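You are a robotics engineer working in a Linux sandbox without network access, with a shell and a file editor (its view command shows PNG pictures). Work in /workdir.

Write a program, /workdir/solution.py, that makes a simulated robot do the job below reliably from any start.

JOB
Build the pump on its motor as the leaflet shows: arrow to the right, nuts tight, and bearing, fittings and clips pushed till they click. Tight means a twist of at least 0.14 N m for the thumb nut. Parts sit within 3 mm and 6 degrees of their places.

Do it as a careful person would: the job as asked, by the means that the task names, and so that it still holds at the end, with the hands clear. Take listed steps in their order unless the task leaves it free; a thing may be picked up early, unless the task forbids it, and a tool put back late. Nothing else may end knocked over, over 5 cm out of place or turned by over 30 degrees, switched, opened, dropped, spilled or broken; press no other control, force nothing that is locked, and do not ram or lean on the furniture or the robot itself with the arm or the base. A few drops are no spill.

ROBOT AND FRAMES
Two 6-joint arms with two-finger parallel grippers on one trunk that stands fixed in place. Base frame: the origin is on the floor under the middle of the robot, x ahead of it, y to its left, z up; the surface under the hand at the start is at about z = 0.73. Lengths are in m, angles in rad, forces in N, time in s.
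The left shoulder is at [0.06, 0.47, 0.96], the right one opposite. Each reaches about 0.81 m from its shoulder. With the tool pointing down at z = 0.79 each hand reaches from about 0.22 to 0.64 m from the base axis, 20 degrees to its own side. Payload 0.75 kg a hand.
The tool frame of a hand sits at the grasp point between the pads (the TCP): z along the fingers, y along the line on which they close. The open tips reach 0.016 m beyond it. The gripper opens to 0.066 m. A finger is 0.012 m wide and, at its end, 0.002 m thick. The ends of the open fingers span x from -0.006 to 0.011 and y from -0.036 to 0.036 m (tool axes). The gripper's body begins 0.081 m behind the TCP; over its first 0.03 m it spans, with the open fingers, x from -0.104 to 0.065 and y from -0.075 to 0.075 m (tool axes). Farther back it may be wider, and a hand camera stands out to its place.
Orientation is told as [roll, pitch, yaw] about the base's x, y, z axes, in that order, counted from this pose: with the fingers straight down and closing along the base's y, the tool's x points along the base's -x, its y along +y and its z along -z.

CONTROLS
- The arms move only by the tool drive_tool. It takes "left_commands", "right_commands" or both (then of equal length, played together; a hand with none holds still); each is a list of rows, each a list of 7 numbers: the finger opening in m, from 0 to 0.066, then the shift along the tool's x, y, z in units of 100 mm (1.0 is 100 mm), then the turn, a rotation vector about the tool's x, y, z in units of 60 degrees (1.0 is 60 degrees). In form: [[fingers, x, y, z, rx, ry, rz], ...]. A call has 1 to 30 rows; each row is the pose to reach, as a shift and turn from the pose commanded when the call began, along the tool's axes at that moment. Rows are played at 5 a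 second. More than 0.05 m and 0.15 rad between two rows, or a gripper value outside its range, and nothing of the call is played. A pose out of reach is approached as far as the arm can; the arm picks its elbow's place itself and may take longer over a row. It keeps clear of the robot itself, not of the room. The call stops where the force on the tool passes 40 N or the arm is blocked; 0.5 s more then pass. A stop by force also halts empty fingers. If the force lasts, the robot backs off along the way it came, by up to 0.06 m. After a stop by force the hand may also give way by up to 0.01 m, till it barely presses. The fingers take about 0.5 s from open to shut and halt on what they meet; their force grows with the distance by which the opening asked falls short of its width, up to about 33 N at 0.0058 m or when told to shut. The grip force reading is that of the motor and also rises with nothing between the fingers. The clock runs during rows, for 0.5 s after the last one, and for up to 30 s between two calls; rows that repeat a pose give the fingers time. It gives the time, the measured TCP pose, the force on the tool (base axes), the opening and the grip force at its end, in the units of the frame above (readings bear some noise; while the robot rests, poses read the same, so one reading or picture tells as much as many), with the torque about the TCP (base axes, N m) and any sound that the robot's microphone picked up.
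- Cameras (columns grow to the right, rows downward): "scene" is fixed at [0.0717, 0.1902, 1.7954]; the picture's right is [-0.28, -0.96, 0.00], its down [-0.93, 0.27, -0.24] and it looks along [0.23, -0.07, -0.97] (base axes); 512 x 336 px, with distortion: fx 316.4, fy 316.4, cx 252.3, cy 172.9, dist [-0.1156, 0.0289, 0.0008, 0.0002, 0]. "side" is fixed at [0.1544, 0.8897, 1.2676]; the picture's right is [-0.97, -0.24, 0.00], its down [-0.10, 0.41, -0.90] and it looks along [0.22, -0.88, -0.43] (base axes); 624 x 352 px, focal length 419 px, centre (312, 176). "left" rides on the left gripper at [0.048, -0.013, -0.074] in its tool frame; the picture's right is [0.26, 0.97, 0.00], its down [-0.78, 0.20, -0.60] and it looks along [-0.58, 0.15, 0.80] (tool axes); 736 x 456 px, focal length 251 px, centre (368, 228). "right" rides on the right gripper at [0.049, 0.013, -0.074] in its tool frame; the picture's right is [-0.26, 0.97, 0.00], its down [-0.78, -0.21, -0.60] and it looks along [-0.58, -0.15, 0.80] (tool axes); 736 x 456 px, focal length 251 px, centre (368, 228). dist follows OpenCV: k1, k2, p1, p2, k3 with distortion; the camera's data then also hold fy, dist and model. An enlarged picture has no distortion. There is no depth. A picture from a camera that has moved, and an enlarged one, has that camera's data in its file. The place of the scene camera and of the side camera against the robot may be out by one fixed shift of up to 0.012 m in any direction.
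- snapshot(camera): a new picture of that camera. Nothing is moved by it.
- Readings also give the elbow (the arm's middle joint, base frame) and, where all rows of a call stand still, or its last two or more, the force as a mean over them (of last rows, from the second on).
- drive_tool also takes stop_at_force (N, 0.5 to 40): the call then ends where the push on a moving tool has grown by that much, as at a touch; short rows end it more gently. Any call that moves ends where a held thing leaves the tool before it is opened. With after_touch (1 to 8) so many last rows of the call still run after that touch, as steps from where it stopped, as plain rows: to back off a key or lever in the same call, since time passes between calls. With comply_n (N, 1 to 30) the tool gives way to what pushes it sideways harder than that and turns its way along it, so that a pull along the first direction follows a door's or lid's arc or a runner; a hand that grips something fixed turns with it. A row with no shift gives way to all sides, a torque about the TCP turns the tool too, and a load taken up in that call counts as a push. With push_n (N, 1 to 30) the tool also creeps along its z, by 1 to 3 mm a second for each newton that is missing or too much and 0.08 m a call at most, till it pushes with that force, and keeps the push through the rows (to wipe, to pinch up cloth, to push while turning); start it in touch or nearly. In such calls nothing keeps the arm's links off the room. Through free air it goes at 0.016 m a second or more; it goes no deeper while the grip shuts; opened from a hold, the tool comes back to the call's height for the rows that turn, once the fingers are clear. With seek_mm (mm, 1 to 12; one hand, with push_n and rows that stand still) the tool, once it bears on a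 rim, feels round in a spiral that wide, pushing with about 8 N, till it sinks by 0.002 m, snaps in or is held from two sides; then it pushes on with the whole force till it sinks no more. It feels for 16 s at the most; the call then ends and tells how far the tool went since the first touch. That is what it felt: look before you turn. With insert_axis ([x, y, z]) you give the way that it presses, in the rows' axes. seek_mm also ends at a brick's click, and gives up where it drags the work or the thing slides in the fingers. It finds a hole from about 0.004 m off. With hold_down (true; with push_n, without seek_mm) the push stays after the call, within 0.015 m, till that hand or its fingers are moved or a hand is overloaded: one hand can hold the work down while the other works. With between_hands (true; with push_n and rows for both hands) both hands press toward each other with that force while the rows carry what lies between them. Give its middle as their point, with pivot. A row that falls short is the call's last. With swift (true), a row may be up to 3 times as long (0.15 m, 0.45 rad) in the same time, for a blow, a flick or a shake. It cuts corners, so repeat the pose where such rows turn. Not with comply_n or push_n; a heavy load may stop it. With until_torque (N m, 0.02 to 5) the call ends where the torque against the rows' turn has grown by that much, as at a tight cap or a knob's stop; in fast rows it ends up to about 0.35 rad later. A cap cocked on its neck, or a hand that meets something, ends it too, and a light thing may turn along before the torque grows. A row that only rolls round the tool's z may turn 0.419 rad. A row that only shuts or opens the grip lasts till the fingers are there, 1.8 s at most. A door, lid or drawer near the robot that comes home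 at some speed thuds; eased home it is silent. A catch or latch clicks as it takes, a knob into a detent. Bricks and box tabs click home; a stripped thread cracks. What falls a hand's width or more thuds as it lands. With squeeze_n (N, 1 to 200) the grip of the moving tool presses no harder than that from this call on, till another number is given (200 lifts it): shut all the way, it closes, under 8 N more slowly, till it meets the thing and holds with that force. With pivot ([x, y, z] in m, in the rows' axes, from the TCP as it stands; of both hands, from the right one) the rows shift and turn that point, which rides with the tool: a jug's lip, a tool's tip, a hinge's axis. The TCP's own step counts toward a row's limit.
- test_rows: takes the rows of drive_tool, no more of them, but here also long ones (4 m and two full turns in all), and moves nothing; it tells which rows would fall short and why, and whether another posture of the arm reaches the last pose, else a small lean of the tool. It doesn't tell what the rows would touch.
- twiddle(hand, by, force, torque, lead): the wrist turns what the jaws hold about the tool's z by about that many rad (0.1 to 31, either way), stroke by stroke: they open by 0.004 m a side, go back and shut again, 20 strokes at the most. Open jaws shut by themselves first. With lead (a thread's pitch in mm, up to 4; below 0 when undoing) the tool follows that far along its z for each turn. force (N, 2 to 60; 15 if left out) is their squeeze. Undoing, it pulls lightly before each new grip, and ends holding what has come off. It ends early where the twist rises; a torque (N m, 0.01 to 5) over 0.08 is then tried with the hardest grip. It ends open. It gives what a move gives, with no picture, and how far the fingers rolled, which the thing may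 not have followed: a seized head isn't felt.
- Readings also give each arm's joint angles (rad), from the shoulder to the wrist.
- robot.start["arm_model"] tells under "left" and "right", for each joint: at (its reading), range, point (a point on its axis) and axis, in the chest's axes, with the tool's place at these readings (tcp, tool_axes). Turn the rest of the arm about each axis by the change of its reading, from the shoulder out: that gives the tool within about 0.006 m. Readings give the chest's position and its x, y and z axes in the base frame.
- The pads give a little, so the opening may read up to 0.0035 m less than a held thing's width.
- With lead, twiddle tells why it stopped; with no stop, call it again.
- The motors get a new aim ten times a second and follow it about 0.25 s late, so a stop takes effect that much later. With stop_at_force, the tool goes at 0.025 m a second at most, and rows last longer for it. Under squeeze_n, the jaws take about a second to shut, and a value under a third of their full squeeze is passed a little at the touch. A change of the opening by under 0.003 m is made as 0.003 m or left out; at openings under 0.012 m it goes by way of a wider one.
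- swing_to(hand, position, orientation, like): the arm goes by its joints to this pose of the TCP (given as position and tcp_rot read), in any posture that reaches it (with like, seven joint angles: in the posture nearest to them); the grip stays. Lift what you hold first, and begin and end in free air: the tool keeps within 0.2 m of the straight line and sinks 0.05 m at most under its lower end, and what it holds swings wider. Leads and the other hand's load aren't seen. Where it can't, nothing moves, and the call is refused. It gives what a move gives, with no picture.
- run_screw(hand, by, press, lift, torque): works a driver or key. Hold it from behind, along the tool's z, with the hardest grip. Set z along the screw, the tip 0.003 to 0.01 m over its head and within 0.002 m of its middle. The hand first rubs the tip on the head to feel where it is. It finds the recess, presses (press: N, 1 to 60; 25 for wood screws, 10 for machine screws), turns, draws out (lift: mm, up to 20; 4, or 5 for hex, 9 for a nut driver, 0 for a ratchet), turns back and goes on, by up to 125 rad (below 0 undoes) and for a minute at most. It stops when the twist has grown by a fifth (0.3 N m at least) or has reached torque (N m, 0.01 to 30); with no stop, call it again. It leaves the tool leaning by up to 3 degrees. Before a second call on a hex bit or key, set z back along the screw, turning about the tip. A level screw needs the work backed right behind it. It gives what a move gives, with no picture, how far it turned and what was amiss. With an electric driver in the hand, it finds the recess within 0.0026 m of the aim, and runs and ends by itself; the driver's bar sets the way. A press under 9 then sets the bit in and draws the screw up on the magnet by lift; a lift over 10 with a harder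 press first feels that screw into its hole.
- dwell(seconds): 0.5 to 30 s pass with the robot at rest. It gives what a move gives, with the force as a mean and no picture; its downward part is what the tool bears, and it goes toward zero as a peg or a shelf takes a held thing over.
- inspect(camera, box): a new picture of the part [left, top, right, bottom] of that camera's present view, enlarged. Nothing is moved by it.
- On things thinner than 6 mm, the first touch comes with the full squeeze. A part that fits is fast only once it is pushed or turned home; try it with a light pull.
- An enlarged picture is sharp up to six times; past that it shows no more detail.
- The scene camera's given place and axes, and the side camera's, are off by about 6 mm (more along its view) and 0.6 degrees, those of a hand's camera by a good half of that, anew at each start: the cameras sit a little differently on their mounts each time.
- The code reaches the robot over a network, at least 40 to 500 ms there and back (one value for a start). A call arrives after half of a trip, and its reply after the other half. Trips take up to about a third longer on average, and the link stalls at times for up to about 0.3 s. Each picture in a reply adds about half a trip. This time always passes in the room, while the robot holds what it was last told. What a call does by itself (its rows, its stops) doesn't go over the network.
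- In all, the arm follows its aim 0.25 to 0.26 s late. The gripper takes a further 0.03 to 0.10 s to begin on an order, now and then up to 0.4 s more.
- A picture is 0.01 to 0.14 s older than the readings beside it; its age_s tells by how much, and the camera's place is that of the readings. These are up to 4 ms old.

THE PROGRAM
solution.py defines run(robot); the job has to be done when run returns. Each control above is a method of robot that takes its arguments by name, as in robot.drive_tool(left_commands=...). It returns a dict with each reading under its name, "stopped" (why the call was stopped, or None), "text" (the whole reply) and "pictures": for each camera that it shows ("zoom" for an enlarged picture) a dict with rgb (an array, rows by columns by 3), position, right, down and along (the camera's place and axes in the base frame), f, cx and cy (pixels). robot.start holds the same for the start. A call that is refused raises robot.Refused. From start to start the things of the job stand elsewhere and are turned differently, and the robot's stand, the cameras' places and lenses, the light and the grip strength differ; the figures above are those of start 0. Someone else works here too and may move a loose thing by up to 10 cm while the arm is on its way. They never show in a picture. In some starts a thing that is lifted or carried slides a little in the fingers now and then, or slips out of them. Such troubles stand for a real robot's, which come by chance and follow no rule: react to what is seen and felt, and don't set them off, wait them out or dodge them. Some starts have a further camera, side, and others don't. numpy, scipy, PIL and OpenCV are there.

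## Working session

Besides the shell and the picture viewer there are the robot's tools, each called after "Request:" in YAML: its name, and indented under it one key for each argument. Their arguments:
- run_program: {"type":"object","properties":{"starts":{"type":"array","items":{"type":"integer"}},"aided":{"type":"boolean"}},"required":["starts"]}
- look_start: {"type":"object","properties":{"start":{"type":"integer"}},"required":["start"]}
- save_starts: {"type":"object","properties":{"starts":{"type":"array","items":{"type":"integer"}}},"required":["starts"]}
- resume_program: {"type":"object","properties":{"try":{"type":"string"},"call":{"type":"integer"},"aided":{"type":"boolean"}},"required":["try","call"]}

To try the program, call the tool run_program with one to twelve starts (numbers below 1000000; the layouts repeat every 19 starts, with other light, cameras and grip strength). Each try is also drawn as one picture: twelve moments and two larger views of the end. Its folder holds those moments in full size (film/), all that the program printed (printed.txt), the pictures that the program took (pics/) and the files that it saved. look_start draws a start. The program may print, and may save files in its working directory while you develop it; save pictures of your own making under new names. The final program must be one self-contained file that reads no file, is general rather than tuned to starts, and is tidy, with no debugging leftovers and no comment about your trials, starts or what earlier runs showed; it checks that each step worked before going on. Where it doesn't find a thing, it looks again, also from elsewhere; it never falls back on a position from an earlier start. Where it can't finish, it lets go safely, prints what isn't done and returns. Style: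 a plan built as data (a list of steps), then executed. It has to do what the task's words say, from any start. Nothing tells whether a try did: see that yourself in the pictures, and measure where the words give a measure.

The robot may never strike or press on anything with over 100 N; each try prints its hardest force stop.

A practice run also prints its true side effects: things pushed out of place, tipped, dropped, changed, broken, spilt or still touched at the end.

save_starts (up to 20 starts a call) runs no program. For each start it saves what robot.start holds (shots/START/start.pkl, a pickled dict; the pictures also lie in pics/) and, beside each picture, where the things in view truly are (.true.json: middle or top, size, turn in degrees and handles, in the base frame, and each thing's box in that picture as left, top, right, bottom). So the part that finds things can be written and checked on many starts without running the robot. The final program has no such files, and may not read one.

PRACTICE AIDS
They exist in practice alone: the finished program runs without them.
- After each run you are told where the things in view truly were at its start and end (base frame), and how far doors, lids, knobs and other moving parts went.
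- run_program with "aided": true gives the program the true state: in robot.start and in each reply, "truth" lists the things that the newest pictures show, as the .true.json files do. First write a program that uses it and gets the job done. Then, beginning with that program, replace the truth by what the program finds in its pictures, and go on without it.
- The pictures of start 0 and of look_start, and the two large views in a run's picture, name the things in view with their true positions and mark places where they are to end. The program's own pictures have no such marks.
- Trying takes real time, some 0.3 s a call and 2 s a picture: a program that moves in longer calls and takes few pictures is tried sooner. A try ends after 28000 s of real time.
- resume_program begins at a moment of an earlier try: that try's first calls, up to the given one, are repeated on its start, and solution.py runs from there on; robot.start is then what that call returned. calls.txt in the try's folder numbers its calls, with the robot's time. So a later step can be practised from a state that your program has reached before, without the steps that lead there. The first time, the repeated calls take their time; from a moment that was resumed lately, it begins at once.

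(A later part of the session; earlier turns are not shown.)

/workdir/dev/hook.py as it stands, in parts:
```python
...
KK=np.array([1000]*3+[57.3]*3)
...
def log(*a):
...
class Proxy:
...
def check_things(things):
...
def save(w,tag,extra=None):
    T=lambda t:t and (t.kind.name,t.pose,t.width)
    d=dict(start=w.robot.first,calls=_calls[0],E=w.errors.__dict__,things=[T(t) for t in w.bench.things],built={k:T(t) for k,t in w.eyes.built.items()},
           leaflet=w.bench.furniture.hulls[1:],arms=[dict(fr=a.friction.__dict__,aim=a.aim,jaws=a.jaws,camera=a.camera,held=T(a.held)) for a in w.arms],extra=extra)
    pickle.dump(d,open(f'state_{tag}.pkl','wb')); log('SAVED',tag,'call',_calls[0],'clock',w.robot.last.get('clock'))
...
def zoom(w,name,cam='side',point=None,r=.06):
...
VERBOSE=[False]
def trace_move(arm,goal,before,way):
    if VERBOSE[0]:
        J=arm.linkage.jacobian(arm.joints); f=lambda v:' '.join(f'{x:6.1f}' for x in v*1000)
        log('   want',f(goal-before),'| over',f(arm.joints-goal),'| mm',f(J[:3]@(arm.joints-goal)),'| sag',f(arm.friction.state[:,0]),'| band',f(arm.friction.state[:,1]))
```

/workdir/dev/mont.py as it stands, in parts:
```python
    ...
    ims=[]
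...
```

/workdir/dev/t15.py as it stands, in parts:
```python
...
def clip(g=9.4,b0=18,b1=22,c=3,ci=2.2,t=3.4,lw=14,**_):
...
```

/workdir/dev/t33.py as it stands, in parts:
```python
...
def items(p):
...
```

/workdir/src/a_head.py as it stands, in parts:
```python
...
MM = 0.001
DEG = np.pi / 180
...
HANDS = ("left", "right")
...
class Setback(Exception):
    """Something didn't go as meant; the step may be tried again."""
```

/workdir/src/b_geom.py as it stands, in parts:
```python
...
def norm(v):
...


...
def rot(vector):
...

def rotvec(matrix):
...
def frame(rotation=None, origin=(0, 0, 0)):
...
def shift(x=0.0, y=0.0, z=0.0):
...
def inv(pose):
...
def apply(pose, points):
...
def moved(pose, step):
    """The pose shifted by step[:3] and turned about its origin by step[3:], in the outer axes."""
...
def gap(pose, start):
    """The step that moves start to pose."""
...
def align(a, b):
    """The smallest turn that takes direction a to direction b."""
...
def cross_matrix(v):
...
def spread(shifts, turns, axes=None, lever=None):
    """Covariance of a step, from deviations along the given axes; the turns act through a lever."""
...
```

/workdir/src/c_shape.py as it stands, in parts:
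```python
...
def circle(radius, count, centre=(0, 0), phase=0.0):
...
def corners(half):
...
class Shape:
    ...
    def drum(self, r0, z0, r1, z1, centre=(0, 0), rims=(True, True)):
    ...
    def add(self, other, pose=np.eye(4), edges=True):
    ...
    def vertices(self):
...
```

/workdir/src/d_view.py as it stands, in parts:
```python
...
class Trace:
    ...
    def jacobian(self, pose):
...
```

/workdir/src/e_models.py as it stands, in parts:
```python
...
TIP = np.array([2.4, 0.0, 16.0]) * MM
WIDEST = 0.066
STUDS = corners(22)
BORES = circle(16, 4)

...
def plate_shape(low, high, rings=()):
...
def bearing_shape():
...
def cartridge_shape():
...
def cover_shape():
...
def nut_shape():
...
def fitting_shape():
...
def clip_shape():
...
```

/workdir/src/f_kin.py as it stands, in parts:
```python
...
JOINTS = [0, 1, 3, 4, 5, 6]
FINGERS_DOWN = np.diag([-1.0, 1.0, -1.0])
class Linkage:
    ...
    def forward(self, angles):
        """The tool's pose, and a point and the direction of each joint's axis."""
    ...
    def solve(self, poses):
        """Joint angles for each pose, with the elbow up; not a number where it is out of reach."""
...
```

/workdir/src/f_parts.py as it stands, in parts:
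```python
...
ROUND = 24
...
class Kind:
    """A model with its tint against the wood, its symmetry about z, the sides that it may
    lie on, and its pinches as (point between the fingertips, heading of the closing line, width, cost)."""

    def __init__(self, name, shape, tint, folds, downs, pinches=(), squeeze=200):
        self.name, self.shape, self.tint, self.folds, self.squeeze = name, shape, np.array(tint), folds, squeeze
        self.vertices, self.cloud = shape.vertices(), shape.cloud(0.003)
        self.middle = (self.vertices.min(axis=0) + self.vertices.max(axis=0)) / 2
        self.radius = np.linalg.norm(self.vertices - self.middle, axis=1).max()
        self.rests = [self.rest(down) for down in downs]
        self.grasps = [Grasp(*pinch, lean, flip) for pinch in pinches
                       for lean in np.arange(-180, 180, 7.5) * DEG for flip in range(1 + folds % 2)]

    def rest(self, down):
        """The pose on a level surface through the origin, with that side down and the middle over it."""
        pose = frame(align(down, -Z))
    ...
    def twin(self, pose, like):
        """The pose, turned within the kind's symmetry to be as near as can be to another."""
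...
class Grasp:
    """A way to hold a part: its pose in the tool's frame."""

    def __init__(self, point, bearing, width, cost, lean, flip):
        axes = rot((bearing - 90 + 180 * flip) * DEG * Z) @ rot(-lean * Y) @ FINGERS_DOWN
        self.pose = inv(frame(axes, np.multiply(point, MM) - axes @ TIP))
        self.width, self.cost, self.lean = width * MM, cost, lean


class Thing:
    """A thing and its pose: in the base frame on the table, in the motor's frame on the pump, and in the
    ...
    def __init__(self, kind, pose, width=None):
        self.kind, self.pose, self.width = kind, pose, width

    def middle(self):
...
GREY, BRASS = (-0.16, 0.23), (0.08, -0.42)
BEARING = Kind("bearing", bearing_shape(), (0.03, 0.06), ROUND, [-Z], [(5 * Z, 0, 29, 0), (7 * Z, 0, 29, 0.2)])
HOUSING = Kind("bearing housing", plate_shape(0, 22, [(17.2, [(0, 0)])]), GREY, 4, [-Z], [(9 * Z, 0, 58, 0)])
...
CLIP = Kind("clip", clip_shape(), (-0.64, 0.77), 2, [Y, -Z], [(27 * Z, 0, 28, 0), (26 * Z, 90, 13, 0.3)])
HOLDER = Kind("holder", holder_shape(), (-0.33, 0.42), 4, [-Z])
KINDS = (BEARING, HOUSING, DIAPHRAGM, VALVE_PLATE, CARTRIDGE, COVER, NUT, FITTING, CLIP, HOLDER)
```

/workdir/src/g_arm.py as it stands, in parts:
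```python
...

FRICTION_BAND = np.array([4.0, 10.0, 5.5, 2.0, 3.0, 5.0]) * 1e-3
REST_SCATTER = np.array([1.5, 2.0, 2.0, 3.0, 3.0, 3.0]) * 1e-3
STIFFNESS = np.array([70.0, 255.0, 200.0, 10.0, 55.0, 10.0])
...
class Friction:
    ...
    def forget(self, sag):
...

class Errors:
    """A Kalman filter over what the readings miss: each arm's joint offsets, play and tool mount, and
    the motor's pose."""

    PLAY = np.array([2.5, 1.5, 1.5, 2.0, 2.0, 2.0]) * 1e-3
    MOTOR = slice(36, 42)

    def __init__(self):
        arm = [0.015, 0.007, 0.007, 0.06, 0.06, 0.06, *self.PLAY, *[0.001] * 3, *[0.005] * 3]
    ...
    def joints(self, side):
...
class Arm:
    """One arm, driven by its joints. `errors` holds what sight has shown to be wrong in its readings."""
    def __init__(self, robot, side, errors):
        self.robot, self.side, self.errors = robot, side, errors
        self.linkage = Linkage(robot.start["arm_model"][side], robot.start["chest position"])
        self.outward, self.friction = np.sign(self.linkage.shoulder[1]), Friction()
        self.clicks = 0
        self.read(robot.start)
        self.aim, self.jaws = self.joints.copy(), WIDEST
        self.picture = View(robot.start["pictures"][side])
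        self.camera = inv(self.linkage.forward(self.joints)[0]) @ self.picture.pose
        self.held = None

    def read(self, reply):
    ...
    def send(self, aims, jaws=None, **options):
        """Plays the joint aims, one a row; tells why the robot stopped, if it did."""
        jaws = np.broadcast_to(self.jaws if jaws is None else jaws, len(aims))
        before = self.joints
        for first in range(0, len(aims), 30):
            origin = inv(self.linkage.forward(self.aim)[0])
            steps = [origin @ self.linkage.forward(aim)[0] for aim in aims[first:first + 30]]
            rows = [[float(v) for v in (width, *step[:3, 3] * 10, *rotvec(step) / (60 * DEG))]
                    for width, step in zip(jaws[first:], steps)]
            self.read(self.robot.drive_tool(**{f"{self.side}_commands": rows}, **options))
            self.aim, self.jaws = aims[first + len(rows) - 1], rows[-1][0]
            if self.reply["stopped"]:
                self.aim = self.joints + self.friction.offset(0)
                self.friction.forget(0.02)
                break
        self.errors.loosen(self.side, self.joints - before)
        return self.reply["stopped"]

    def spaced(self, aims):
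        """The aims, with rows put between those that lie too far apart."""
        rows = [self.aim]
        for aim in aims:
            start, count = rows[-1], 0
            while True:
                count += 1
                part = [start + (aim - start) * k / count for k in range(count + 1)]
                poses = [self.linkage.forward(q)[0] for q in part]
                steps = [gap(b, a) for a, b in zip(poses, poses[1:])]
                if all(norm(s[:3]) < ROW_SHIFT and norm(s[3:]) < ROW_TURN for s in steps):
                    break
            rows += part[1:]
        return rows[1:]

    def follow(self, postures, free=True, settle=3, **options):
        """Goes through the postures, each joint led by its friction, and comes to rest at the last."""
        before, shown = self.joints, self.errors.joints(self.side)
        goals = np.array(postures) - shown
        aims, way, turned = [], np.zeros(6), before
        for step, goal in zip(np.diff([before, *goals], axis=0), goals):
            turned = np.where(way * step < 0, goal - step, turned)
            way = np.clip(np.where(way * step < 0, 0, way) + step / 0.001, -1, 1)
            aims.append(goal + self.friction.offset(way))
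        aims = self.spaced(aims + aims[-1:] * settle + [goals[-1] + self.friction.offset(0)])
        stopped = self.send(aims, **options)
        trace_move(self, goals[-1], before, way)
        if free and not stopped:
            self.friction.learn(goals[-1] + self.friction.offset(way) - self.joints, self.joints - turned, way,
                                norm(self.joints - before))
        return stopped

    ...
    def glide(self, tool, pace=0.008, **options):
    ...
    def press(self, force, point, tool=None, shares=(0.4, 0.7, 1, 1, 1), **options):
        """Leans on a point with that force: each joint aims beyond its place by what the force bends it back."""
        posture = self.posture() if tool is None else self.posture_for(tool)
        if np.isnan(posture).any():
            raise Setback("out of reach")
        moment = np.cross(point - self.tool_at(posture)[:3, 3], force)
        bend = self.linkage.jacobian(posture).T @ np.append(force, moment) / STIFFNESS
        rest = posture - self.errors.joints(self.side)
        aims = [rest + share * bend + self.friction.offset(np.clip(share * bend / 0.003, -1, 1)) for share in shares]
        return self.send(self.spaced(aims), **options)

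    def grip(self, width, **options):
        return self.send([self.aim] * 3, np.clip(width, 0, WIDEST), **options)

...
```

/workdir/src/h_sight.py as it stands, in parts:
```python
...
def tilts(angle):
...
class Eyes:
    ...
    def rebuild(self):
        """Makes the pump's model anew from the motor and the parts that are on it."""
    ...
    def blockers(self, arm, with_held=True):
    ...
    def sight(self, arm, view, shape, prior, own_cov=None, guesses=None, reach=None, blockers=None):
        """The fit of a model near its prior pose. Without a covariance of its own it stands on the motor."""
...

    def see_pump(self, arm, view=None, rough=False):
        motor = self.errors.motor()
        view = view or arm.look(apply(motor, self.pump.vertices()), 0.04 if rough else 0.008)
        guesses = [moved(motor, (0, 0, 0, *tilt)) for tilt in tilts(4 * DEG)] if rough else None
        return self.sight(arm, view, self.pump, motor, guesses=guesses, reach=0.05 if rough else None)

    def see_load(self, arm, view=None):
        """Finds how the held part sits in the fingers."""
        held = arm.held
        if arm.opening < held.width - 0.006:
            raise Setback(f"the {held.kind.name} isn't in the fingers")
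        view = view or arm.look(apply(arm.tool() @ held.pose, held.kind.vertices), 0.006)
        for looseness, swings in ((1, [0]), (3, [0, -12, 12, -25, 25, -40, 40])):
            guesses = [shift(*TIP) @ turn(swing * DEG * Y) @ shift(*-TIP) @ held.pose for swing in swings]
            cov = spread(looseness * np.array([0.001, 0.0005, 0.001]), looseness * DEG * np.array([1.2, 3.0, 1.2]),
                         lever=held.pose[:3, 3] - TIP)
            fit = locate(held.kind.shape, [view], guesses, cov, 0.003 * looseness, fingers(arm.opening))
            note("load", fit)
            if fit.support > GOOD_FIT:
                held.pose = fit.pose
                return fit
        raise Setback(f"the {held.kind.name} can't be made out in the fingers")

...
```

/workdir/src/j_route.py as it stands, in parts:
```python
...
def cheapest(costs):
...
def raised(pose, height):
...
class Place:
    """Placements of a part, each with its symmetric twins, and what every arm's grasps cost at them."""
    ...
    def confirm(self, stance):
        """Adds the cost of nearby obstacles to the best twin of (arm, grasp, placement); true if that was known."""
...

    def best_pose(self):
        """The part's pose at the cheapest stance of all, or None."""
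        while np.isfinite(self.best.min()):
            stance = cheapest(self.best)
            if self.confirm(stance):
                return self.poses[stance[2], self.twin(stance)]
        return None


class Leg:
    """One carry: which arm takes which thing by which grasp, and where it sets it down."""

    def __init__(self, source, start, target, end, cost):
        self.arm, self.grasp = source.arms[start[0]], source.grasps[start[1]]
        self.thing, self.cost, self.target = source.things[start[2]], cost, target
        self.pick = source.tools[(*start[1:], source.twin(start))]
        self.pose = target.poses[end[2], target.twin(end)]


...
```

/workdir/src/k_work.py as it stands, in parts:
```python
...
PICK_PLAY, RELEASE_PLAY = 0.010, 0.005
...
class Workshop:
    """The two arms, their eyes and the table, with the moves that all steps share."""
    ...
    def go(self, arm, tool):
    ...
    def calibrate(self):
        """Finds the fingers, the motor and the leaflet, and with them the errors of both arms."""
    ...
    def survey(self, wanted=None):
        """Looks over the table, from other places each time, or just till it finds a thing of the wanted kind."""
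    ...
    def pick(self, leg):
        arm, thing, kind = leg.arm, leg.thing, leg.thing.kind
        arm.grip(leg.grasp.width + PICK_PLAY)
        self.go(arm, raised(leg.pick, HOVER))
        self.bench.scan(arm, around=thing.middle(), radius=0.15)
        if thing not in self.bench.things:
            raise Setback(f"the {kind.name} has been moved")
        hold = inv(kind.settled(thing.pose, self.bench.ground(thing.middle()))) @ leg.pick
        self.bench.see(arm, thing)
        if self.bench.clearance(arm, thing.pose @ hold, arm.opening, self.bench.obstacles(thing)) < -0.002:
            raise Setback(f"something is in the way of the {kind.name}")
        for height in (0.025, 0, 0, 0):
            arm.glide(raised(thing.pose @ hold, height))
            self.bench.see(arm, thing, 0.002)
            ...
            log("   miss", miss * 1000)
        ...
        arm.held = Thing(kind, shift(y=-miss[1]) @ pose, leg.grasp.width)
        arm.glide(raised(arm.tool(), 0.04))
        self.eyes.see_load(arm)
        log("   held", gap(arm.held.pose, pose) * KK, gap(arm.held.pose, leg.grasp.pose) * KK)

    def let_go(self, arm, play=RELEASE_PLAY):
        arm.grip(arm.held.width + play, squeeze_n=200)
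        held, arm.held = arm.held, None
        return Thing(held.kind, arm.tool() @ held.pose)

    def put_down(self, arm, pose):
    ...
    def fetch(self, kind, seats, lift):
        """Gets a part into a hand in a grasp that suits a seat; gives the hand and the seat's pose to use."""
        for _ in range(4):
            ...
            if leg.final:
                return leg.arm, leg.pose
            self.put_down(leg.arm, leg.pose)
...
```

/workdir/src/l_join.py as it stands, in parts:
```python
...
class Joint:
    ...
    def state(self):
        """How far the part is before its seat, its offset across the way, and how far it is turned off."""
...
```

```bash
cd /workdir/dev; cat > t36.py <<'E'
from env import *
np.set_printoptions(precision=1,suppress=True,linewidth=200)
class R: pass
def gravity(L,q):
    T,P,A=L.forward(q); out=[]
    masses=[(0.5*(P[1]+P[2]),1.0,1),(0.5*(P[2]+P[4]),1.0,2),(0.5*(P[4]+T[:3,3]),1.0,5)]
    G=np.zeros((6,4))
    for k,(c,m,last) in enumerate(masses+[(T[:3,3],1,5)]):
        for j in range(last+1): G[j,k]=np.cross(c-P[j],-Z)@A[j]*9.81
    return G
for run in ('020_start0','020_start1'):
  for side in HANDS:
    D=pickle.load(open(f'../runs/{run}/fr.pkl','rb')); r=R(); r.start=pickle.load(open(f'../shots/{run[-1]}/start.pkl','rb')); L=Arm(r,side,Errors()).linkage
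    big=[d for d in D if d[5] is not None and d[0]==side]
    if run[-1]=='1' and side=='left': big=big[:18]
    T0=L.forward(np.array(r.start[side+'_joint angles'])[JOINTS])[0]
    print(run,side,'start rot',np.array(r.start[side+'_tcp_rot'])*1000,'FK rot',rotvec(T0[:3,:3]@FINGERS_DOWN.T)*1000,'FK-read',(T0[:3,3]-r.start[side+'_position'])*1000,np.array(r.start[side+'_position'])*1000)
    rows=[];ys=[];ws=[]
    for i,d in enumerate(big):
        if i%3==0: continue
        way=np.sign(d[3]-d[2]); J=L.jacobian(d[3]); T=L.forward(d[3])[0]; lev=np.eye(6); lev[:3,3:]=-cross_matrix(T[:3,3]-T0[:3,3])
        G=gravity(L,d[3]); tau=G[:,:3]@(1.0,1.0,1.2)
        A=np.hstack([-np.linalg.solve(J,lev),np.diag(way),np.diag(way*np.abs(tau)/STIFFNESS)[:,[1,2,4]],-G[:,2:3]/STIFFNESS[:,None],-G[:,1:2]/STIFFNESS[:,None]])
        rows.append(A); ys.append(d[1]-d[3]); ws.append(1/np.array([1.5,2,2,4,3,4]))
    A=np.vstack(rows); y=np.concatenate(ys); W=np.concatenate(ws)
    x=np.linalg.lstsq(A*W[:,None],y*W,rcond=None)[0]
    print('   E',x[:6]*1000,'band',x[6:12]*1000,'mu%',x[12:15]*100,'mass g',x[15:]*1000,'\n   res',(y-A@x).reshape(-1,6).std(0)*1000)
E
python3 t36.py
```

```text
020_start0 left start rot [17. 14. -4.] FK rot [16.5 14.6 -5.1] FK-read [ 0.  -0.3  0.3] [ 335.1  111.9 1015.2]
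   E [  0.7  -0.8   9.5 -18.2 -14.8   0.7] band [5.  1.4 9.7 2.  3.1 6.6] mu% [ 27.2 -12.2  -2.9] mass g [ 102.2 1504.1] 
   res [1.7 1.6 1.7 2.2 3.1 2.6]
020_start0 right start rot [-16.  12.   5.] FK rot [-16.1  11.6   6.3] FK-read [-0.2 -0.1  0.5] [ 333.5 -115.  1015.6]
   E [  0.7   1.    8.3  18.3 -12.4   0. ] band [ 4.3  1.1 11.3  2.9  3.   7.2] mu% [ 29.7 -17.9  -1.8] mass g [  65.8 1361.6] 
   res [2.2 1.6 2.6 3.5 3.1 4.5]
020_start1 left start rot [21. 11. -5.] FK rot [21.7 10.4 -5.2] FK-read [ 0.1 -0.2  0. ] [ 287.2   31.6 1065. ]
   E [ -0.    0.6  10.4 -23.   -9.5  -0.2] band [ 4.6  3.3 23.4  2.7  2.6  6.3] mu% [ 24.  -56.2  17.8] mass g [ 202.4 1132.7] 
   res [2.3 1.6 2.5 3.1 2.5 3.7]
020_start1 right start rot [-9. 18.  3.] FK rot [-8.3 16.9  2.5] FK-read [0.2 0.2 0.1] [ 336.7 -304.3 1102.3]
   E [ -0.7   0.8   6.6   8.8 -20.4   3.5] band [4.9 3.  0.6 5.4 1.7 8. ] mu% [23.5 26.5  2.9] mass g [  10.9 1802.6] 
   res [2.  2.2 3.1 7.6 2.6 6.8]
```

```bash
cd /workdir/dev; cat > t36.py <<'E'
from env import *
np.set_printoptions(precision=1,suppress=True,linewidth=200)
class R: pass
def gravity(L,q):
    T,P,A=L.forward(q); G=np.zeros((6,4))
    for k,c in enumerate((P[2],P[4],T[:3,3])):
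        for j in range((2,3,6)[k]): G[j,k]=np.cross(c-P[j],-Z)@A[j]*9.81
    return G[:,:3]
for run in ('020_start0','020_start1'):
  for side in HANDS:
    D=pickle.load(open(f'../runs/{run}/fr.pkl','rb')); r=R(); r.start=pickle.load(open(f'../shots/{run[-1]}/start.pkl','rb')); L=Arm(r,side,Errors()).linkage
    big=[d for d in D if d[5] is not None and d[0]==side]
    if run[-1]=='1' and side=='left': big=big[:18]
    q0=np.array(r.start[side+'_joint angles'])[JOINTS]; T0=L.forward(q0)[0]
    rows=[];ys=[];ws=[]; r0=rotvec(FINGERS_DOWN@T0[:3,:3].T)
    for i,d in enumerate(big):
        if i%3==0: continue
        way=np.sign(d[3]-d[2]); J=L.jacobian(d[3]); T=L.forward(d[3])[0]; lev=np.eye(6); lev[:3,3:]=-cross_matrix(T[:3,3]-T0[:3,3])
        G=gravity(L,d[3])/STIFFNESS[:,None]; tau=G@(.8,1.,.5); Ej=-np.linalg.solve(J,lev)
        A=np.hstack([Ej[:,:3],np.diag(way),(way*np.abs(tau))[:,None]*np.eye(6)[:,1:2],-G])
        rows.append(A); ys.append(d[1]-d[3]-Ej[:,3:]@r0); ws.append(1/np.array([1.5,2,2,4,3,4]))
    A=np.vstack(rows); y=np.concatenate(ys); W=np.concatenate(ws)
    x=np.linalg.lstsq(A*W[:,None],y*W,rcond=None)[0]
    print('   E',x[:3]*1000,'band',x[3:9]*1000,'mu%',x[9:10]*100,'mass g',x[10:]*1000,'\n   res',(y-A@x).reshape(-1,6).std(0)*1000,'start miss',(L.solve(frame(FINGERS_DOWN,T0[:3,3]+x[:3]))-q0)*1000,'sag',-gravity(L,q0)@x[10:]/STIFFNESS*1000)
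E
python3 t36.py
```

```text
   E [ 1.6 -0.2  8.9] band [5.  1.1 6.7 1.9 3.  6.6] mu% [32.] mass g [738.4 750.6  62.5] 
   res [2.1 2.1 2.  2.6 3.3 3.1] start miss [ -1.9 -12.5 -10.9  -1.5   1.5   3.3] sag [  0.  -18.7 -11.9   0.    0.1   0. ]
   E [1.9 0.3 7.2] band [4.3 1.  6.9 2.9 2.9 7.1] mu% [34.7] mass g [674.8 612.   49.8] 
   res [2.6 2.5 3.3 3.3 3.5 4.5] start miss [ -3.5 -10.2  -8.9   0.7  -0.8   2.8] sag [  0.  -15.5  -9.7  -0.    0.    0. ]
   E [ 1.6  0.9 10.2] band [4.6 3.  9.  2.6 3.5 6.3] mu% [28.7] mass g [206.5 716.1 120.4] 
   res [2.6 2.  2.9 3.4 2.3 4.4] start miss [ -4.1 -10.8 -17.    0.8   3.7   1.3] sag [  0.  -17.7 -11.8  -0.    0.1   0. ]
   E [-0.8  0.1  6.3] band [4.9 2.9 7.1 5.7 1.8 8.2] mu% [27.6] mass g [899.2 919.8 -38.2] 
   res [2.  2.3 2.9 9.1 2.6 8.1] start miss [  2.4 -11.5  -8.7  -1.4   1.4   4.8] sag [  0.  -12.1 -12.9  -0.   -0.   -0. ]
```

```bash
cd /workdir; python3 - <<'E'
s=open('src/g_arm.py').read()
a=s.index('FRICTION_BAND ='); b=s.index('class Errors:')
s=s[:a]+'''FRICTION_BAND = np.array([4.5, 2.0, 7.0, 2.5, 3.0, 6.5]) * 1e-3
REST_SCATTER = np.array([1.5, 2.0, 2.0, 3.0, 3.0, 3.0]) * 1e-3
STIFFNESS = np.array([70.0, 255.0, 200.0, 10.0, 55.0, 10.0])
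ROW_SHIFT, ROW_TURN = 0.045, 0.135


class Friction:
    """A Kalman filter over what keeps the joints short of their aims: the offset of the commanded pose,
    a drifting rest, each joint's friction, the shoulder's friction under load, and weights that sag."""

    COMMAND, DRIFT, BAND, LOAD = slice(0, 6), slice(6, 12), slice(12, 19), 22

    def __init__(self, linkage, joints):
        self.linkage = linkage
        self.state = np.concatenate([np.zeros(12), FRICTION_BAND, [0.31, 0.7, 0.72, 0.05, 0]])
        self.cov = np.diag([*[0] * 6, *REST_SCATTER, *0.2 * FRICTION_BAND, 0.05, 0.2, 0.2, 0.06, 0]) ** 2
        self.bounds = np.outer((0.4, 1.7), self.state[self.BAND])
        self.lose_command(joints)

    def reset(self, index, value, deviation):
        self.state[index], self.cov[index], self.cov[:, index] = value, 0, 0
        index = np.arange(len(self.state))[index]
        self.cov[index, index] = np.square(deviation)

    def lose_command(self, joints):
        self.anchor = self.linkage.forward(joints)[0][:3, 3]
        self.reset(self.COMMAND, 0, [0.006] * 3 + [0.015] * 3)

    def bear(self, mass):
        self.reset(self.LOAD, mass, 0.5 * mass)

    def rows(self, joints, way):
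        tool, points, axes = self.linkage.forward(joints)
        weights = 9.81 * np.array([(np.cross(place - points, Z) * axes).sum(axis=1) * (np.arange(6) < last)
                                   for place, last in ((points[2], 2), (points[4], 3), (tool[:3, 3], 6))]).T
        weights /= STIFFNESS[:, None]
        lever = np.eye(6)
        lever[:3, 3:] = -cross_matrix(tool[:3, 3] - self.anchor)
        command = np.linalg.pinv(self.linkage.jacobian(joints), 0.005) @ lever
        loaded = way * np.eye(6)[1] * abs(weights[1] @ (0.8, 1.0, 0.5 + self.state[self.LOAD]))
        return np.column_stack([-command, np.eye(6), np.eye(6) * way, loaded, weights, weights[:, 2]])

    def offset(self, joints, way=0):
        return self.rows(joints, way) @ self.state

    def learn(self, joints, miss, travel, way, distance):
        """Takes in a rest: `travel` is how far each joint has gone since it last turned round."""
        self.cov[self.DRIFT, self.DRIFT] += np.diag(REST_SCATTER * min(0.2 + 2 * distance, 1)) ** 2
        sliding = (np.abs(way) == 1) & (travel * way > 0.002)
        rows = self.rows(joints, np.where(np.abs(travel) > 0.002, np.sign(travel), way))
        doubt = rows @ self.cov @ rows.T + np.diag(REST_SCATTER ** 2 * np.where(sliding, 1, 4))
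        miss = miss - rows @ self.state
        gain = self.cov @ rows.T @ np.linalg.inv(doubt)
        self.state += gain @ miss
        self.cov -= gain @ rows @ self.cov
        self.state[self.BAND] = np.clip(self.state[self.BAND], *self.bounds)


'''+s[b:]
s=s.replace('''        self.outward, self.friction = np.sign(self.linkage.shoulder[1]), Friction()
        self.clicks = 0
        self.read(robot.start)
        self.aim, self.jaws = self.joints.copy(), WIDEST
''','''        self.outward, self.clicks, self.jaws = np.sign(self.linkage.shoulder[1]), 0, WIDEST
        self.read(robot.start)
        self.friction = Friction(self.linkage, self.joints)
        self.aim = self.joints + self.friction.offset(self.joints)
''')
s=s.replace('''                self.aim = self.joints + self.friction.offset(0)
                self.friction.forget(0.02)
                break''','''                self.lose_aim()
                break''')
s=s.replace('''    def spaced(self, aims):''','''    def lose_aim(self):
        """After a stop the robot aims at about where the arm is."""
        self.friction.lose_command(self.joints)
        self.aim = self.joints + self.friction.offset(self.joints)

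    def spaced(self, aims):''')
s=s.replace('''            aims.append(goal + self.friction.offset(way))
        aims = self.spaced(aims + aims[-1:] * settle + [goals[-1] + self.friction.offset(0)])
        stopped = self.send(aims, **options)''','''            aims.append(goal + self.friction.offset(goal, way))
        rows = self.spaced(aims + aims[-1:] * settle + [goals[-1] + self.friction.offset(goals[-1])])
        stopped = self.send(rows, **options)''')
s=s.replace('''            self.friction.learn(goals[-1] + self.friction.offset(way) - self.joints, self.joints - turned, way,
                                norm(self.joints - before))''','''            self.friction.learn(self.joints, aims[-1] - self.joints, self.joints - turned, way,
                                norm(self.joints - before))''')
s=s.replace("rest + share * bend + self.friction.offset(np.clip(share * bend / 0.003, -1, 1)) for share in shares]","rest + share * bend + self.friction.offset(rest, np.clip(share * bend / 0.003, -1, 1))\n                for share in shares]")
open('src/g_arm.py','w').write(s)
s=open('dev/hook.py').read()
s=s.replace("""'| sag',f(arm.friction.state[:,0]),'| band',f(arm.friction.state[:,1]))""","""'| E',f(arm.friction.state[:3]),'| mu',arm.friction.state[18:])""")
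s=s.replace("fr=a.friction.__dict__,","fr={k:v for k,v in a.friction.__dict__.items() if k!='linkage'},")
open('dev/hook.py','w').write(s)
E
python3 dev/mont.py dev/m.png 3 0.6 1 runs/019_start0/fits/{0018,0023,0027,0028,0029,0034}*.jpg
```

```text
(no output)
```

View /workdir/dev/m.png

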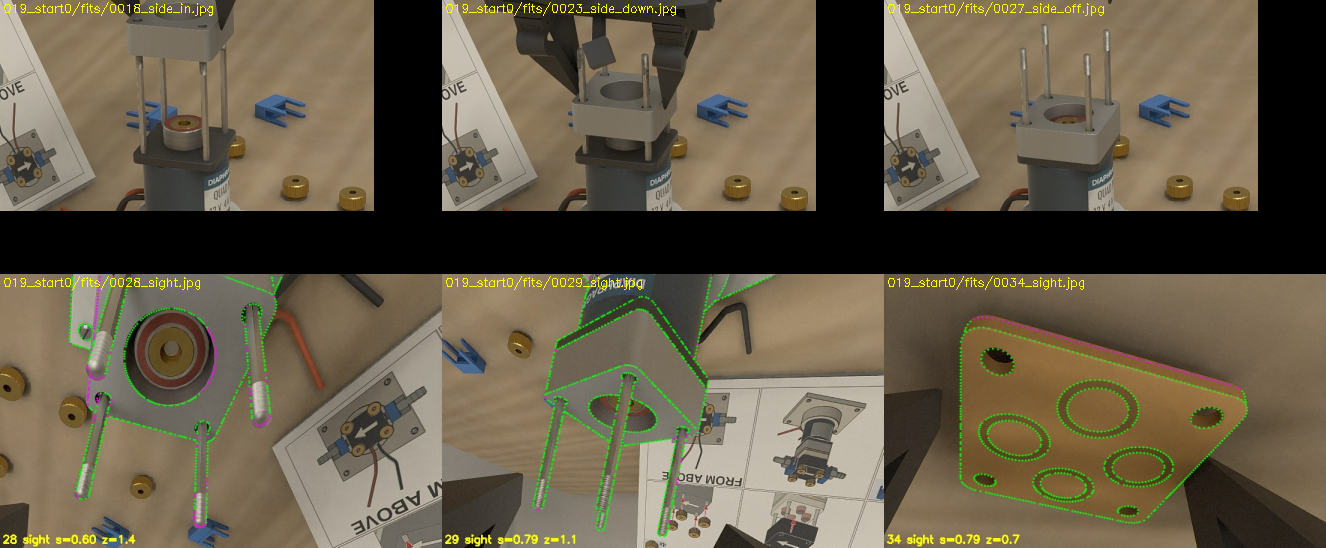

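```bash
cd /workdir; python3 - <<'E'
s=open('src/f_parts.py').read()
s=s.replace('''    """A model with its tint against the wood, its symmetry about z, the sides that it may
    lie on, and its pinches as (point between the fingertips, heading of the closing line, width, cost)."""

    def __init__(self, name, shape, tint, folds, downs, pinches=(), squeeze=200):
        self.name, self.shape, self.tint, self.folds, self.squeeze = name, shape, np.array(tint), folds, squeeze
''','''    """A model with its tint against the wood, its symmetry about z and the sides that it may lie on.
    Pinches and pushes are (point of the fingertips, heading of the closing line, opening, cost)."""

    def __init__(self, name, shape, tint, folds, downs, pinches=(), pushes=(), mass=0.01, squeeze=200):
        self.name, self.shape, self.tint, self.folds = name, shape, np.array(tint), folds
        self.mass, self.squeeze = mass, squeeze
''')
s=s.replace('''        self.grasps = [Grasp(*pinch, lean, flip) for pinch in pinches
                       for lean in np.arange(-180, 180, 7.5) * DEG for flip in range(1 + folds % 2)]
''','''        self.grasps = [Grasp(*pinch, lean, flip) for pinch in pinches
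                       for lean in np.arange(-180, 180, 7.5) * DEG for flip in range(1 + folds % 2)]
        self.pushes = [Grasp(*push[:3], push[3] + 3 * lean ** 2, lean, 0, TIP + np.sign(lean) * 0.005 * X)
                       for push in pushes for lean in np.arange(-60, 61, 7.5) * DEG]
''')
s=s.replace('''    def __init__(self, point, bearing, width, cost, lean, flip):''','''    def __init__(self, point, bearing, width, cost, lean, flip, tip=TIP):''')
s=s.replace('''np.multiply(point, MM) - axes @ TIP))
        self.width, self.cost, self.lean = width * MM, cost, lean''','''np.multiply(point, MM) - axes @ tip))
        self.width, self.cost, self.lean, self.tip = width * MM, cost, lean, tip''')
a=s.index('BEARING = Kind'); b=s.index('HOLDER = Kind')
s=s[:a]+'''BEARING = Kind("bearing", bearing_shape(), (0.03, 0.06), ROUND, [-Z], [(5 * Z, 0, 29, 0), (7 * Z, 0, 29, 0.2)],
               [(17 * Z, 0, 12, 0)], mass=0.04)
HOUSING = Kind("bearing housing", plate_shape(0, 22, [(17.2, [(0, 0)])]), GREY, 4, [-Z], [(9 * Z, 0, 58, 0)], mass=0.08)
DIAPHRAGM = Kind("diaphragm", plate_shape(8, 11, [(6.56, BORES), (8.63, BORES)]).drum(10, 0, 10, 8), (0.17, -0.34),
                 4, [-Z], [(6 * Z, 0, 58, 0)], squeeze=4)
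VALVE_PLATE = Kind("valve plate", plate_shape(0, 12, [(6.38, BORES)]), GREY, 4, [-Z],
                   [(4.5 * Z, 0, 58, 0), (6.5 * Z, 0, 58, 0.2)], mass=0.04)
CARTRIDGE = Kind("cartridge", cartridge_shape(), (0.45, 0.05), ROUND, [-Z, X], [(12 * Z, 0, 12, 0)])
COVER = Kind("cover", cover_shape(), GREY, 1, [-Z],
             [(14 * Z, 90, 58, 0), ((0, 17, 20), 0, 58, 3), ((0, -17, 20), 0, 58, 3)], mass=0.08)
NUT = Kind("thumb nut", nut_shape(), BRASS, ROUND, [-Z], [(7.5 * Z, 0, 20, 0)], mass=0.02)
FITTING = Kind("fitting", fitting_shape(), GREY, 6, [X], [(24 * Z, 0, 24, 0)], [(33 * Z, 0, 17, 0)])
CLIP = Kind("clip", clip_shape(), (-0.64, 0.77), 2, [Y, -Z], [(27 * Z, 0, 28, 0), (26 * Z, 90, 13, 0.3)],
            [(37 * Z, 90, 6, 0), (37 * Z, 0, 4, 0.3)])
'''+s[b:]
open('src/f_parts.py','w').write(s)

s=open('src/h_sight.py').read()
s=s.replace("if arm.opening < held.width - 0.006:","if arm.opening < 0.6 * held.width:")
s=s.replace('''    def see_pump(self, arm, view=None, rough=False):
        motor = self.errors.motor()
        view = view or arm.look(apply(motor, self.pump.vertices()), 0.04 if rough else 0.008)
        guesses = [moved(motor, (0, 0, 0, *tilt)) for tilt in tilts(4 * DEG)] if rough else None
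        return self.sight(arm, view, self.pump, motor, guesses=guesses, reach=0.05 if rough else None)
''','''    def see_pump(self, arm, view=None, rough=False, blockers=None):
        motor = self.errors.motor()
        view = view or arm.look(apply(motor, self.pump.vertices()), 0.04 if rough else 0.008)
        guesses = [moved(motor, (0, 0, 0, *tilt)) for tilt in tilts(4 * DEG)] if rough else None
        return self.sight(arm, view, self.pump, motor, None, guesses, 0.05 if rough else None, blockers)

    def pump_top(self, arm, kind, pose):
        """A picture of a part, whose pose is in the motor's frame, and of the pump beside it."""
        level = min(apply(pose, kind.vertices)[:, 2].min(), STUD_TOP - 0.012)
        plate = [(*np.multiply(c, MM), level + z) for c in corners(29) for z in (-0.012, 0.005)]
        return arm.look(apply(self.errors.motor(), np.vstack([plate, apply(pose, kind.vertices)])), 0.003)

    def see_on_pump(self, arm, kind, pose, way):
        """Where a part that isn't listed yet lies in the motor's frame, if it is seen near that pose."""
        view = self.pump_top(arm, kind, pose)
        self.see_pump(arm, view, blockers=self.blockers(arm).add(kind.shape, self.errors.motor() @ pose))
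        motor = self.errors.motor()
        cov = spread((0.001, 0.001, 0.003), 2 * DEG, motor[:3, :3] @ align(Z, way))
        fit = self.sight(arm, view, kind.shape, motor @ pose, cov, blockers=self.blockers(arm).add(self.pump, motor))
        return kind.twin(inv(self.errors.motor()) @ fit.seen, pose) if fit.good else None
''')
open('src/h_sight.py','w').write(s)
s=open('src/e_models.py').read()
s=s.replace("STUDS = corners(22)\n","STUDS, STUD_TOP = corners(22), 0.1672\n")
open('src/e_models.py','w').write(s)

s=open('src/j_route.py').read()
a=s.index('    def best_pose'); b=s.index('class Leg')
s=s[:a]+'''    def choice(self):
        """The arm, the grasp and the part's pose at the cheapest stance of all."""
        while np.isfinite(self.best.min()):
            stance = cheapest(self.best + np.array([grasp.cost for grasp in self.grasps])[:, None])
            if self.confirm(stance):
                return self.arms[stance[0]], self.grasps[stance[1]], self.poses[stance[2], self.twin(stance)]
        raise Setback("no hand can get at the place")


'''+s[b:]
open('src/j_route.py','w').write(s)
s=open('src/f_parts.py').read()
s=s.replace("        self.kind, self.pose, self.width = kind, pose, width\n","        self.kind, self.pose, self.width, self.cost = kind, pose, width, 0\n")
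open('src/f_parts.py','w').write(s)
s=open('src/k_work.py').read()
s=s.replace('''        arm.glide(raised(arm.tool(), 0.04))
''','''        arm.friction.bear(kind.mass)
        arm.glide(raised(arm.tool(), 0.04))
''').replace('''        held, arm.held = arm.held, None
''','''        held, arm.held = arm.held, None
        arm.friction.bear(0)
''').replace("arm.grip(arm.held.width + play, squeeze_n=200)","arm.grip(arm.held.width + play)")
s=s.replace('''gives the hand and the seat's pose to use."""''','''gives that hand."""''').replace("return leg.arm, leg.pose","return leg.arm")
open('src/k_work.py','w').write(s)
E
cat > src/l_join.py <<'E'
# ---------------------------------------------------------------- joining parts

PUSHES = (10, 16, 22, 28, 33)


class Step:
    """A part of the pump: its seat on its parent, over what length it slides in and with what play (all in mm),
    and how it is made fast."""

    def __init__(self, name, kind, parent, seat, entry, play, finish, axes=None):
        self.name, self.kind, self.parent, self.finish = name, kind, parent, finish
        self.seat, self.entry, self.play = frame(axes, np.multiply(seat, MM)), entry * MM, play * MM


class Joint:
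    """The work on one step. Poses are in the motor's frame; every part goes in against its own z."""

    def __init__(self, shop, step):
        self.shop, self.eyes, self.step, self.kind = shop, shop.eyes, step, step.kind
        self.seat = (self.eyes.built[step.parent].pose if step.parent else np.eye(4)) @ step.seat
        self.way, self.arm, self.clicks = -self.seat[:3, 2], None, 0
        self.lead = max(step.entry + 0.015, (STUD_TOP + 0.01 - self.seat[2, 3]) * self.seat[2, 2])

    def world(self, distance=0.0, aside=(0, 0)):
        """The part's pose so far before its seat, in the base frame."""
        return self.shop.errors.motor() @ self.seat @ shift(*aside, distance)

    def tool(self, distance, aside=(0, 0)):
        return self.world(distance, aside) @ inv(self.arm.held.pose)

    def clicked(self):
        return sum(arm.clicks for arm in self.shop.arms) > self.clicks

    def look(self):
        """Sees the held part and the pump in one picture; gives the step from the seat to the part."""
        arm = self.arm
        view = self.eyes.pump_top(arm, self.kind, inv(self.shop.errors.motor()) @ arm.tool() @ arm.held.pose)
        self.eyes.see_load(arm, view)
        self.eyes.see_pump(arm, view)
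        miss = gap(self.kind.twin(inv(self.world()) @ arm.tool() @ arm.held.pose, np.eye(4)), np.eye(4))
        log("   JOINT", miss * KK, "F", arm.force, round(arm.opening * 1000, 1))
        return miss

    def bring(self):
        """Takes the part to where its way in begins, turned as suits the hand."""
        shop, lift = self.shop, -self.way * self.lead
        self.arm = arm = next((arm for arm in shop.arms if arm.held), None) or shop.fetch(self.kind, [self.world()], lift)
        pose = Place(shop.bench, [arm], self.kind, [self.world()], lift, RELEASE_PLAY, grasps=[arm.held]).choice()[2]
        self.seat = inv(shop.errors.motor()) @ pose
        shop.go(arm, self.tool(self.lead))
        self.look()

    def line_up(self, aside):
        for _ in range(4):
            self.arm.glide(self.tool(self.step.entry + 0.004, aside), 0.006)
            miss = self.look()
            if norm(miss[:2] - aside) < self.step.play and norm(miss[3:]) < 1.2 * DEG:
                return

    def enter(self, depth=0.003):
        """Tries the part in its seat's mouth, a little to one side each time, till it goes in."""
        step = self.step
        self.clicks = sum(arm.clicks for arm in self.shop.arms)
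        for aside in [np.zeros(2)] * 2 + list(circle(1.2 * step.play, 5)[[0, 2, 4, 1, 3]]):
            self.line_up(aside)
            for beyond in (0.002, 0.005):
                self.arm.glide(self.tool(step.entry - depth - beyond, aside), 0.002, free=False)
                if self.look()[2] < step.entry - depth:
                    return
        raise Setback(f"the {step.name} doesn't go in")

    def lean(self, force):
        self.arm.press(force * self.shop.errors.motor()[:3, :3] @ self.way, (self.arm.tool() @ self.arm.held.pose)[:3, 3])

    def slide(self, short, forces=(3, 6)):
        """Slides the part on till it is no more than `short` from its seat."""
        if self.step.entry > 0.02:
            self.arm.glide(self.tool(0.011), 0.006, free=False)
            self.look()
        self.arm.glide(self.tool(short - 0.002), 0.003, free=False)
        for force in forces:
            if self.look()[2] < short or self.clicked():
                return True
            self.lean(force)
        self.arm.ease()
        return self.look()[2] < short

    def release(self):
        """Lets go, draws back and lists the part where it is seen; gives its distance from the seat."""
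        arm = self.arm
        arm.ease()
        self.shop.let_go(arm)
        arm.glide(raised(arm.tool(), 0.03))
        return self.check(arm)

    def check(self, arm, distance=0.0):
        self.eyes.built.pop(self.step.name, None)
        self.eyes.rebuild()
        seen = self.eyes.see_on_pump(arm, self.kind, self.seat @ shift(z=distance), self.way)
        if seen is None:
            raise Setback(f"the {self.step.name} isn't seen in its place")
        miss = gap(inv(self.seat) @ seen, np.eye(4))
        log("   CHECK", self.step.name, miss * KK)
        pose = self.seat @ moved(np.eye(4), (*np.clip(miss[:2], -0.0008, 0.0008), miss[2] * (miss[2] > 0.001), 0, 0, miss[5]))
        nominal = (self.eyes.built[self.step.parent].pose if self.step.parent else np.eye(4)) @ self.step.seat
        self.eyes.built[self.step.name] = Thing(self.kind, self.kind.twin(pose, nominal))
        self.eyes.rebuild()
        return miss[2]

    def push(self):
        """Pushes the part with the fingertips, harder and harder, till it clicks."""
        shop, part = self.shop, self.eyes.built[self.step.name]
        arm, grasp, pose = Place(shop.bench, shop.arms, self.kind, [shop.errors.motor() @ part.pose],
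                                 -0.02 * self.way, 0, grasps=self.kind.pushes).choice()
        pose = inv(shop.errors.motor()) @ pose
        log("   PUSH", arm.side, grasp.lean / DEG, grasp.width)

        def tool(distance):
            return shop.errors.motor() @ pose @ shift(z=distance) @ inv(grasp.pose)
        shop.go(arm, tool(self.lead))
        arm.grip(grasp.width)
        for distance in (self.lead, 0.003, 0.001, 0.001):
            self.eyes.see_pump(arm, self.eyes.pump_top(arm, self.kind, pose))
            miss = apply(inv(shop.errors.motor() @ pose) @ arm.tool(), grasp.tip) - apply(inv(grasp.pose), grasp.tip)
            log("   tip", miss * 1000)
            if norm(miss[:2]) < 0.001 and miss[2] < 0.006:
                break
            arm.glide(tool(min(distance, 0.003)), 0.006)
        arm.glide(tool(-0.005), 0.002, free=False)
        for force in PUSHES:
            arm.press(force * shop.errors.motor()[:3, :3] @ self.way, apply(arm.tool(), grasp.tip))
            log("   pushed", force, arm.force, apply(inv(shop.errors.motor() @ pose) @ arm.tool(), grasp.tip) * 1000)
            if self.clicked() or arm.reply["stopped"]:
                break
        arm.ease()
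        arm.glide(tool(0.025))
        return self.check(arm)


def lay(joint, short=0.001):
    joint.bring()
    joint.enter()
    joint.slide(short)
    joint.release()


def drape(joint):
    lay(joint, 0.004)


def click(joint):
    joint.bring()
    joint.enter()
    joint.slide(0.0005, (5, 10))
    joint.release()
    if not joint.clicked():
        joint.push()


def screw(joint):
    pass


PLAN = [
    Step("bearing", BEARING, None, (0, 0, 90), 11, 0.8, click),
    Step("bearing housing", HOUSING, None, (0, 0, 90), 77, 1.1, lay),
    Step("diaphragm", DIAPHRAGM, None, (0, 0, 104), 55, 1.1, drape),
    Step("valve plate", VALVE_PLATE, None, (0, 0, 115), 52, 1.1, lay),
    *(Step(f"cartridge {k + 1}", CARTRIDGE, "valve plate", (*bore, 4), 8, 0.6, lay)
      for k, bore in enumerate(BORES[[0, 1, 3, 2]])),
    Step("cover", COVER, None, (0, 0, 127), 40, 1.1, lay, rot(-90 * DEG * Z)),
    *(Step(f"thumb nut {k + 1}", NUT, None, (*stud, 157), 10, 0.8, screw) for k, stud in enumerate(STUDS)),
    *(Step(f"fitting {k + 1}", FITTING, "cover", (30 * s, 0, 15), 10, 0.7, click, align(Z, s * X))
      for k, s in enumerate((1, -1))),
    *(Step(f"clip {k + 1}", CLIP, "cover", (40 * s, 0, 6), 13, 0.5, click, rot(90 * DEG * Z))
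      for k, s in enumerate((1, -1))),
]
E
python3 - <<'E'
s=open('/workdir/src/g_arm.py').read()
s=s.replace('''    def grip(self, width''','''    def ease(self):
        """Takes any push off the hand, where it stands."""
        rest = self.joints + self.friction.offset(self.joints)
        if np.abs(rest - self.aim).max() > 0.008:
            self.send(self.spaced([(rest + self.aim) / 2, rest, rest]))

    def grip(self, width''')
open('/workdir/src/g_arm.py','w').write(s)
E
cat > dev/x_a.py <<'E'
def do(w,steps):
    for step in steps:
        log('STEP',step.name); step.finish(Joint(w,step)); zoom(w,'done'); save(w,step.name.replace(' ','_'))
E
cat > dev/x_t.py <<'E'
def run(robot):
    w=Workshop(Proxy(robot)); w.calibrate(); w.survey(); check_things(w.bench.things); save(w,'survey'); VERBOSE[0]=True
    do(w,PLAN[:9])
E
cat > dev/o.sh <<'E'
#!/bin/bash
# o.sh RUN [pattern to keep]
cut -c1-${W:-170} /workdir/runs/$1*/out.txt | grep -v '^\[[0-9]* [0-9]*s\] \(load\|sight\|  *\[\|patch\|scan\|zoom\|fingers\|spot\|ok \|[a-z_]* [0-9]* s=\)' | grep -v "${X:-want}" | sed 's/  */ /g'
E
chmod +x dev/o.sh; dev/build.sh hook.py x_a.py x_t.py
```

```text
1859 solution.py
```

Request:
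run_program:
  starts: [0]

```text
start 0: the program crashed; ended at 321 s after 171 calls; force stops 0; side effects: none; picture: runs/021_start0/film.png
truly, at the start (base frame, m): bearing housing middle [0.259, 0.318, 0.741], turned -129.0 degrees; pump diaphragm middle [0.614, 0.382, 0.735], turned 68.0 degrees; valve plate middle [0.376, 0.145, 0.736], turned -18.0 degrees; valve cartridge middle [0.248, 0.166, 0.739], turned -177.0 degrees; valve cartridge middle [0.295, 0.192, 0.739], turned 119.0 degrees; valve cartridge middle [0.541, 0.153, 0.739], turned 93.0 degrees; valve cartridge middle [0.386, -0.007, 0.736], turned -105.0 degrees; pump cover middle [0.27, -0.081, 0.745], turned -123.0 degrees; drive bearing middle [0.349, -0.015, 0.737], turned 174.0 degrees; thumb nut middle [0.363, -0.102, 0.737], turned 104.0 degrees; thumb nut middle [0.344, -0.186, 0.737], turned 27.0 degrees; thumb nut middle [0.477, -0.168, 0.737], turned -171.0 degrees; thumb nut middle [0.41, -0.11, 0.737], turned 145.0 degrees; port fitting middle [0.505, 0.257, 0.742], turned 76.0 degrees; port clip middle [0.561, -0.21, 0.737], turned 168.0 degrees; port fitting middle [0.311, -0.244, 0.742], turned 54.0 degrees
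truly, at the end (base frame, m): bearing housing middle [0.259, 0.318, 0.741], turned -129.0 degrees; pump diaphragm middle [0.614, 0.382, 0.735], turned 68.0 degrees; valve plate middle [0.376, 0.145, 0.736], turned -18.0 degrees; valve cartridge middle [0.248, 0.166, 0.739], turned -177.0 degrees; valve cartridge middle [0.295, 0.192, 0.739], turned 119.0 degrees; valve cartridge middle [0.541, 0.153, 0.739], turned 93.0 degrees; valve cartridge middle [0.386, -0.007, 0.736], turned -105.0 degrees; pump cover middle [0.27, -0.081, 0.745], turned -123.0 degrees; drive bearing middle [0.349, -0.015, 0.737], turned 174.0 degrees; thumb nut middle [0.363, -0.102, 0.737], turned 104.0 degrees; thumb nut middle [0.344, -0.186, 0.737], turned 27.0 degrees; thumb nut middle [0.477, -0.168, 0.737], turned -171.0 degrees; thumb nut middle [0.41, -0.11, 0.737], turned 145.0 degrees; port fitting middle [0.505, 0.257, 0.742], turned 76.0 degrees; port clip middle [0.561, -0.21, 0.737], turned 168.0 degrees; port fitting middle [0.311, -0.244, 0.742], turned 54.0 degrees
Traceback (most recent call last):
  File "solution.py", line 1858, in run
    do(w,PLAN[:9])
    ~~^^^^^^^^^^^^
  File "solution.py", line 1854, in do
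    log('STEP',step.name); step.finish(Joint(w,step)); zoom(w,'done'); save(w,step.name.replace(' ','_'))
                           ~~~~~~~~~~~^^^^^^^^^^^^^^^
  File "solution.py", line 1739, in click
    joint.bring()
    ~~~~~~~~~~~^^
  File "solution.py", line 1634, in bring
    self.arm = arm = next((arm for arm in shop.arms if arm.held), None) or shop.fetch(self.kind, [self.world()], lift)
                                                                           ~~~~~~~~~~^^^^^^^^^^^^^^^^^^^^^^^^^^^^^^^^^
  File "solution.py", line 1580, in fetch
    leg = self.choose(kind, seats, lift)
  File "solution.py", line 1519, in choose
    raise Setback(f"no {kind.name} can be found")
<run_path>.Setback: no bearing can be found
```

```bash
cd /workdir; dev/o.sh 021
```

```text
[45 75s] leaflet [643.28 110.23 -20. ] 108.57871576026082
[90 134s] WRONG drive bearing thumb nut [-0.89 1.32 0.3 ] 0 0
[90 134s] EXTRA clip [ 457.95 -250.15 734.72]
[90 134s] EXTRA holder [388.81 273.13 734.39]
[90 134s] SAVED survey call 90 clock None
[90 134s] STEP bearing
```

```bash
cd /workdir; grep -A3 'patch \[3[45][0-9]\.[0-9]* *-1[0-9]\.' runs/021_start0/out.txt | cut -c1-200 | head -24; ls runs/021_start0/fits | grep -n 'thumb\|bearing\.' | head
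```

```text
[59 94s] patch [349.25 -12.42 738.  ] 765 [ 0.09 -0.16] ['thumb nut']
[60 95s]      [('thumb nut', 0.46)]
[60 95s] thumb_nut 28 s=0.46 z=0.4 n=79 [348.14 -13.63 730.3 ]
[60 95s] patch [350.   138.94 738.  ] 727 [-0.15  0.22] ['fitting']
22:0022_thumb_nut.jpg
28:0028_thumb_nut.jpg
31:0031_thumb_nut.jpg
32:0032_thumb_nut.jpg
33:0033_thumb_nut.jpg
45:0045_bearing.jpg
46:0046_bearing.jpg
50:0050_bearing.jpg
51:0051_bearing.jpg
55:0055_bearing.jpg
```

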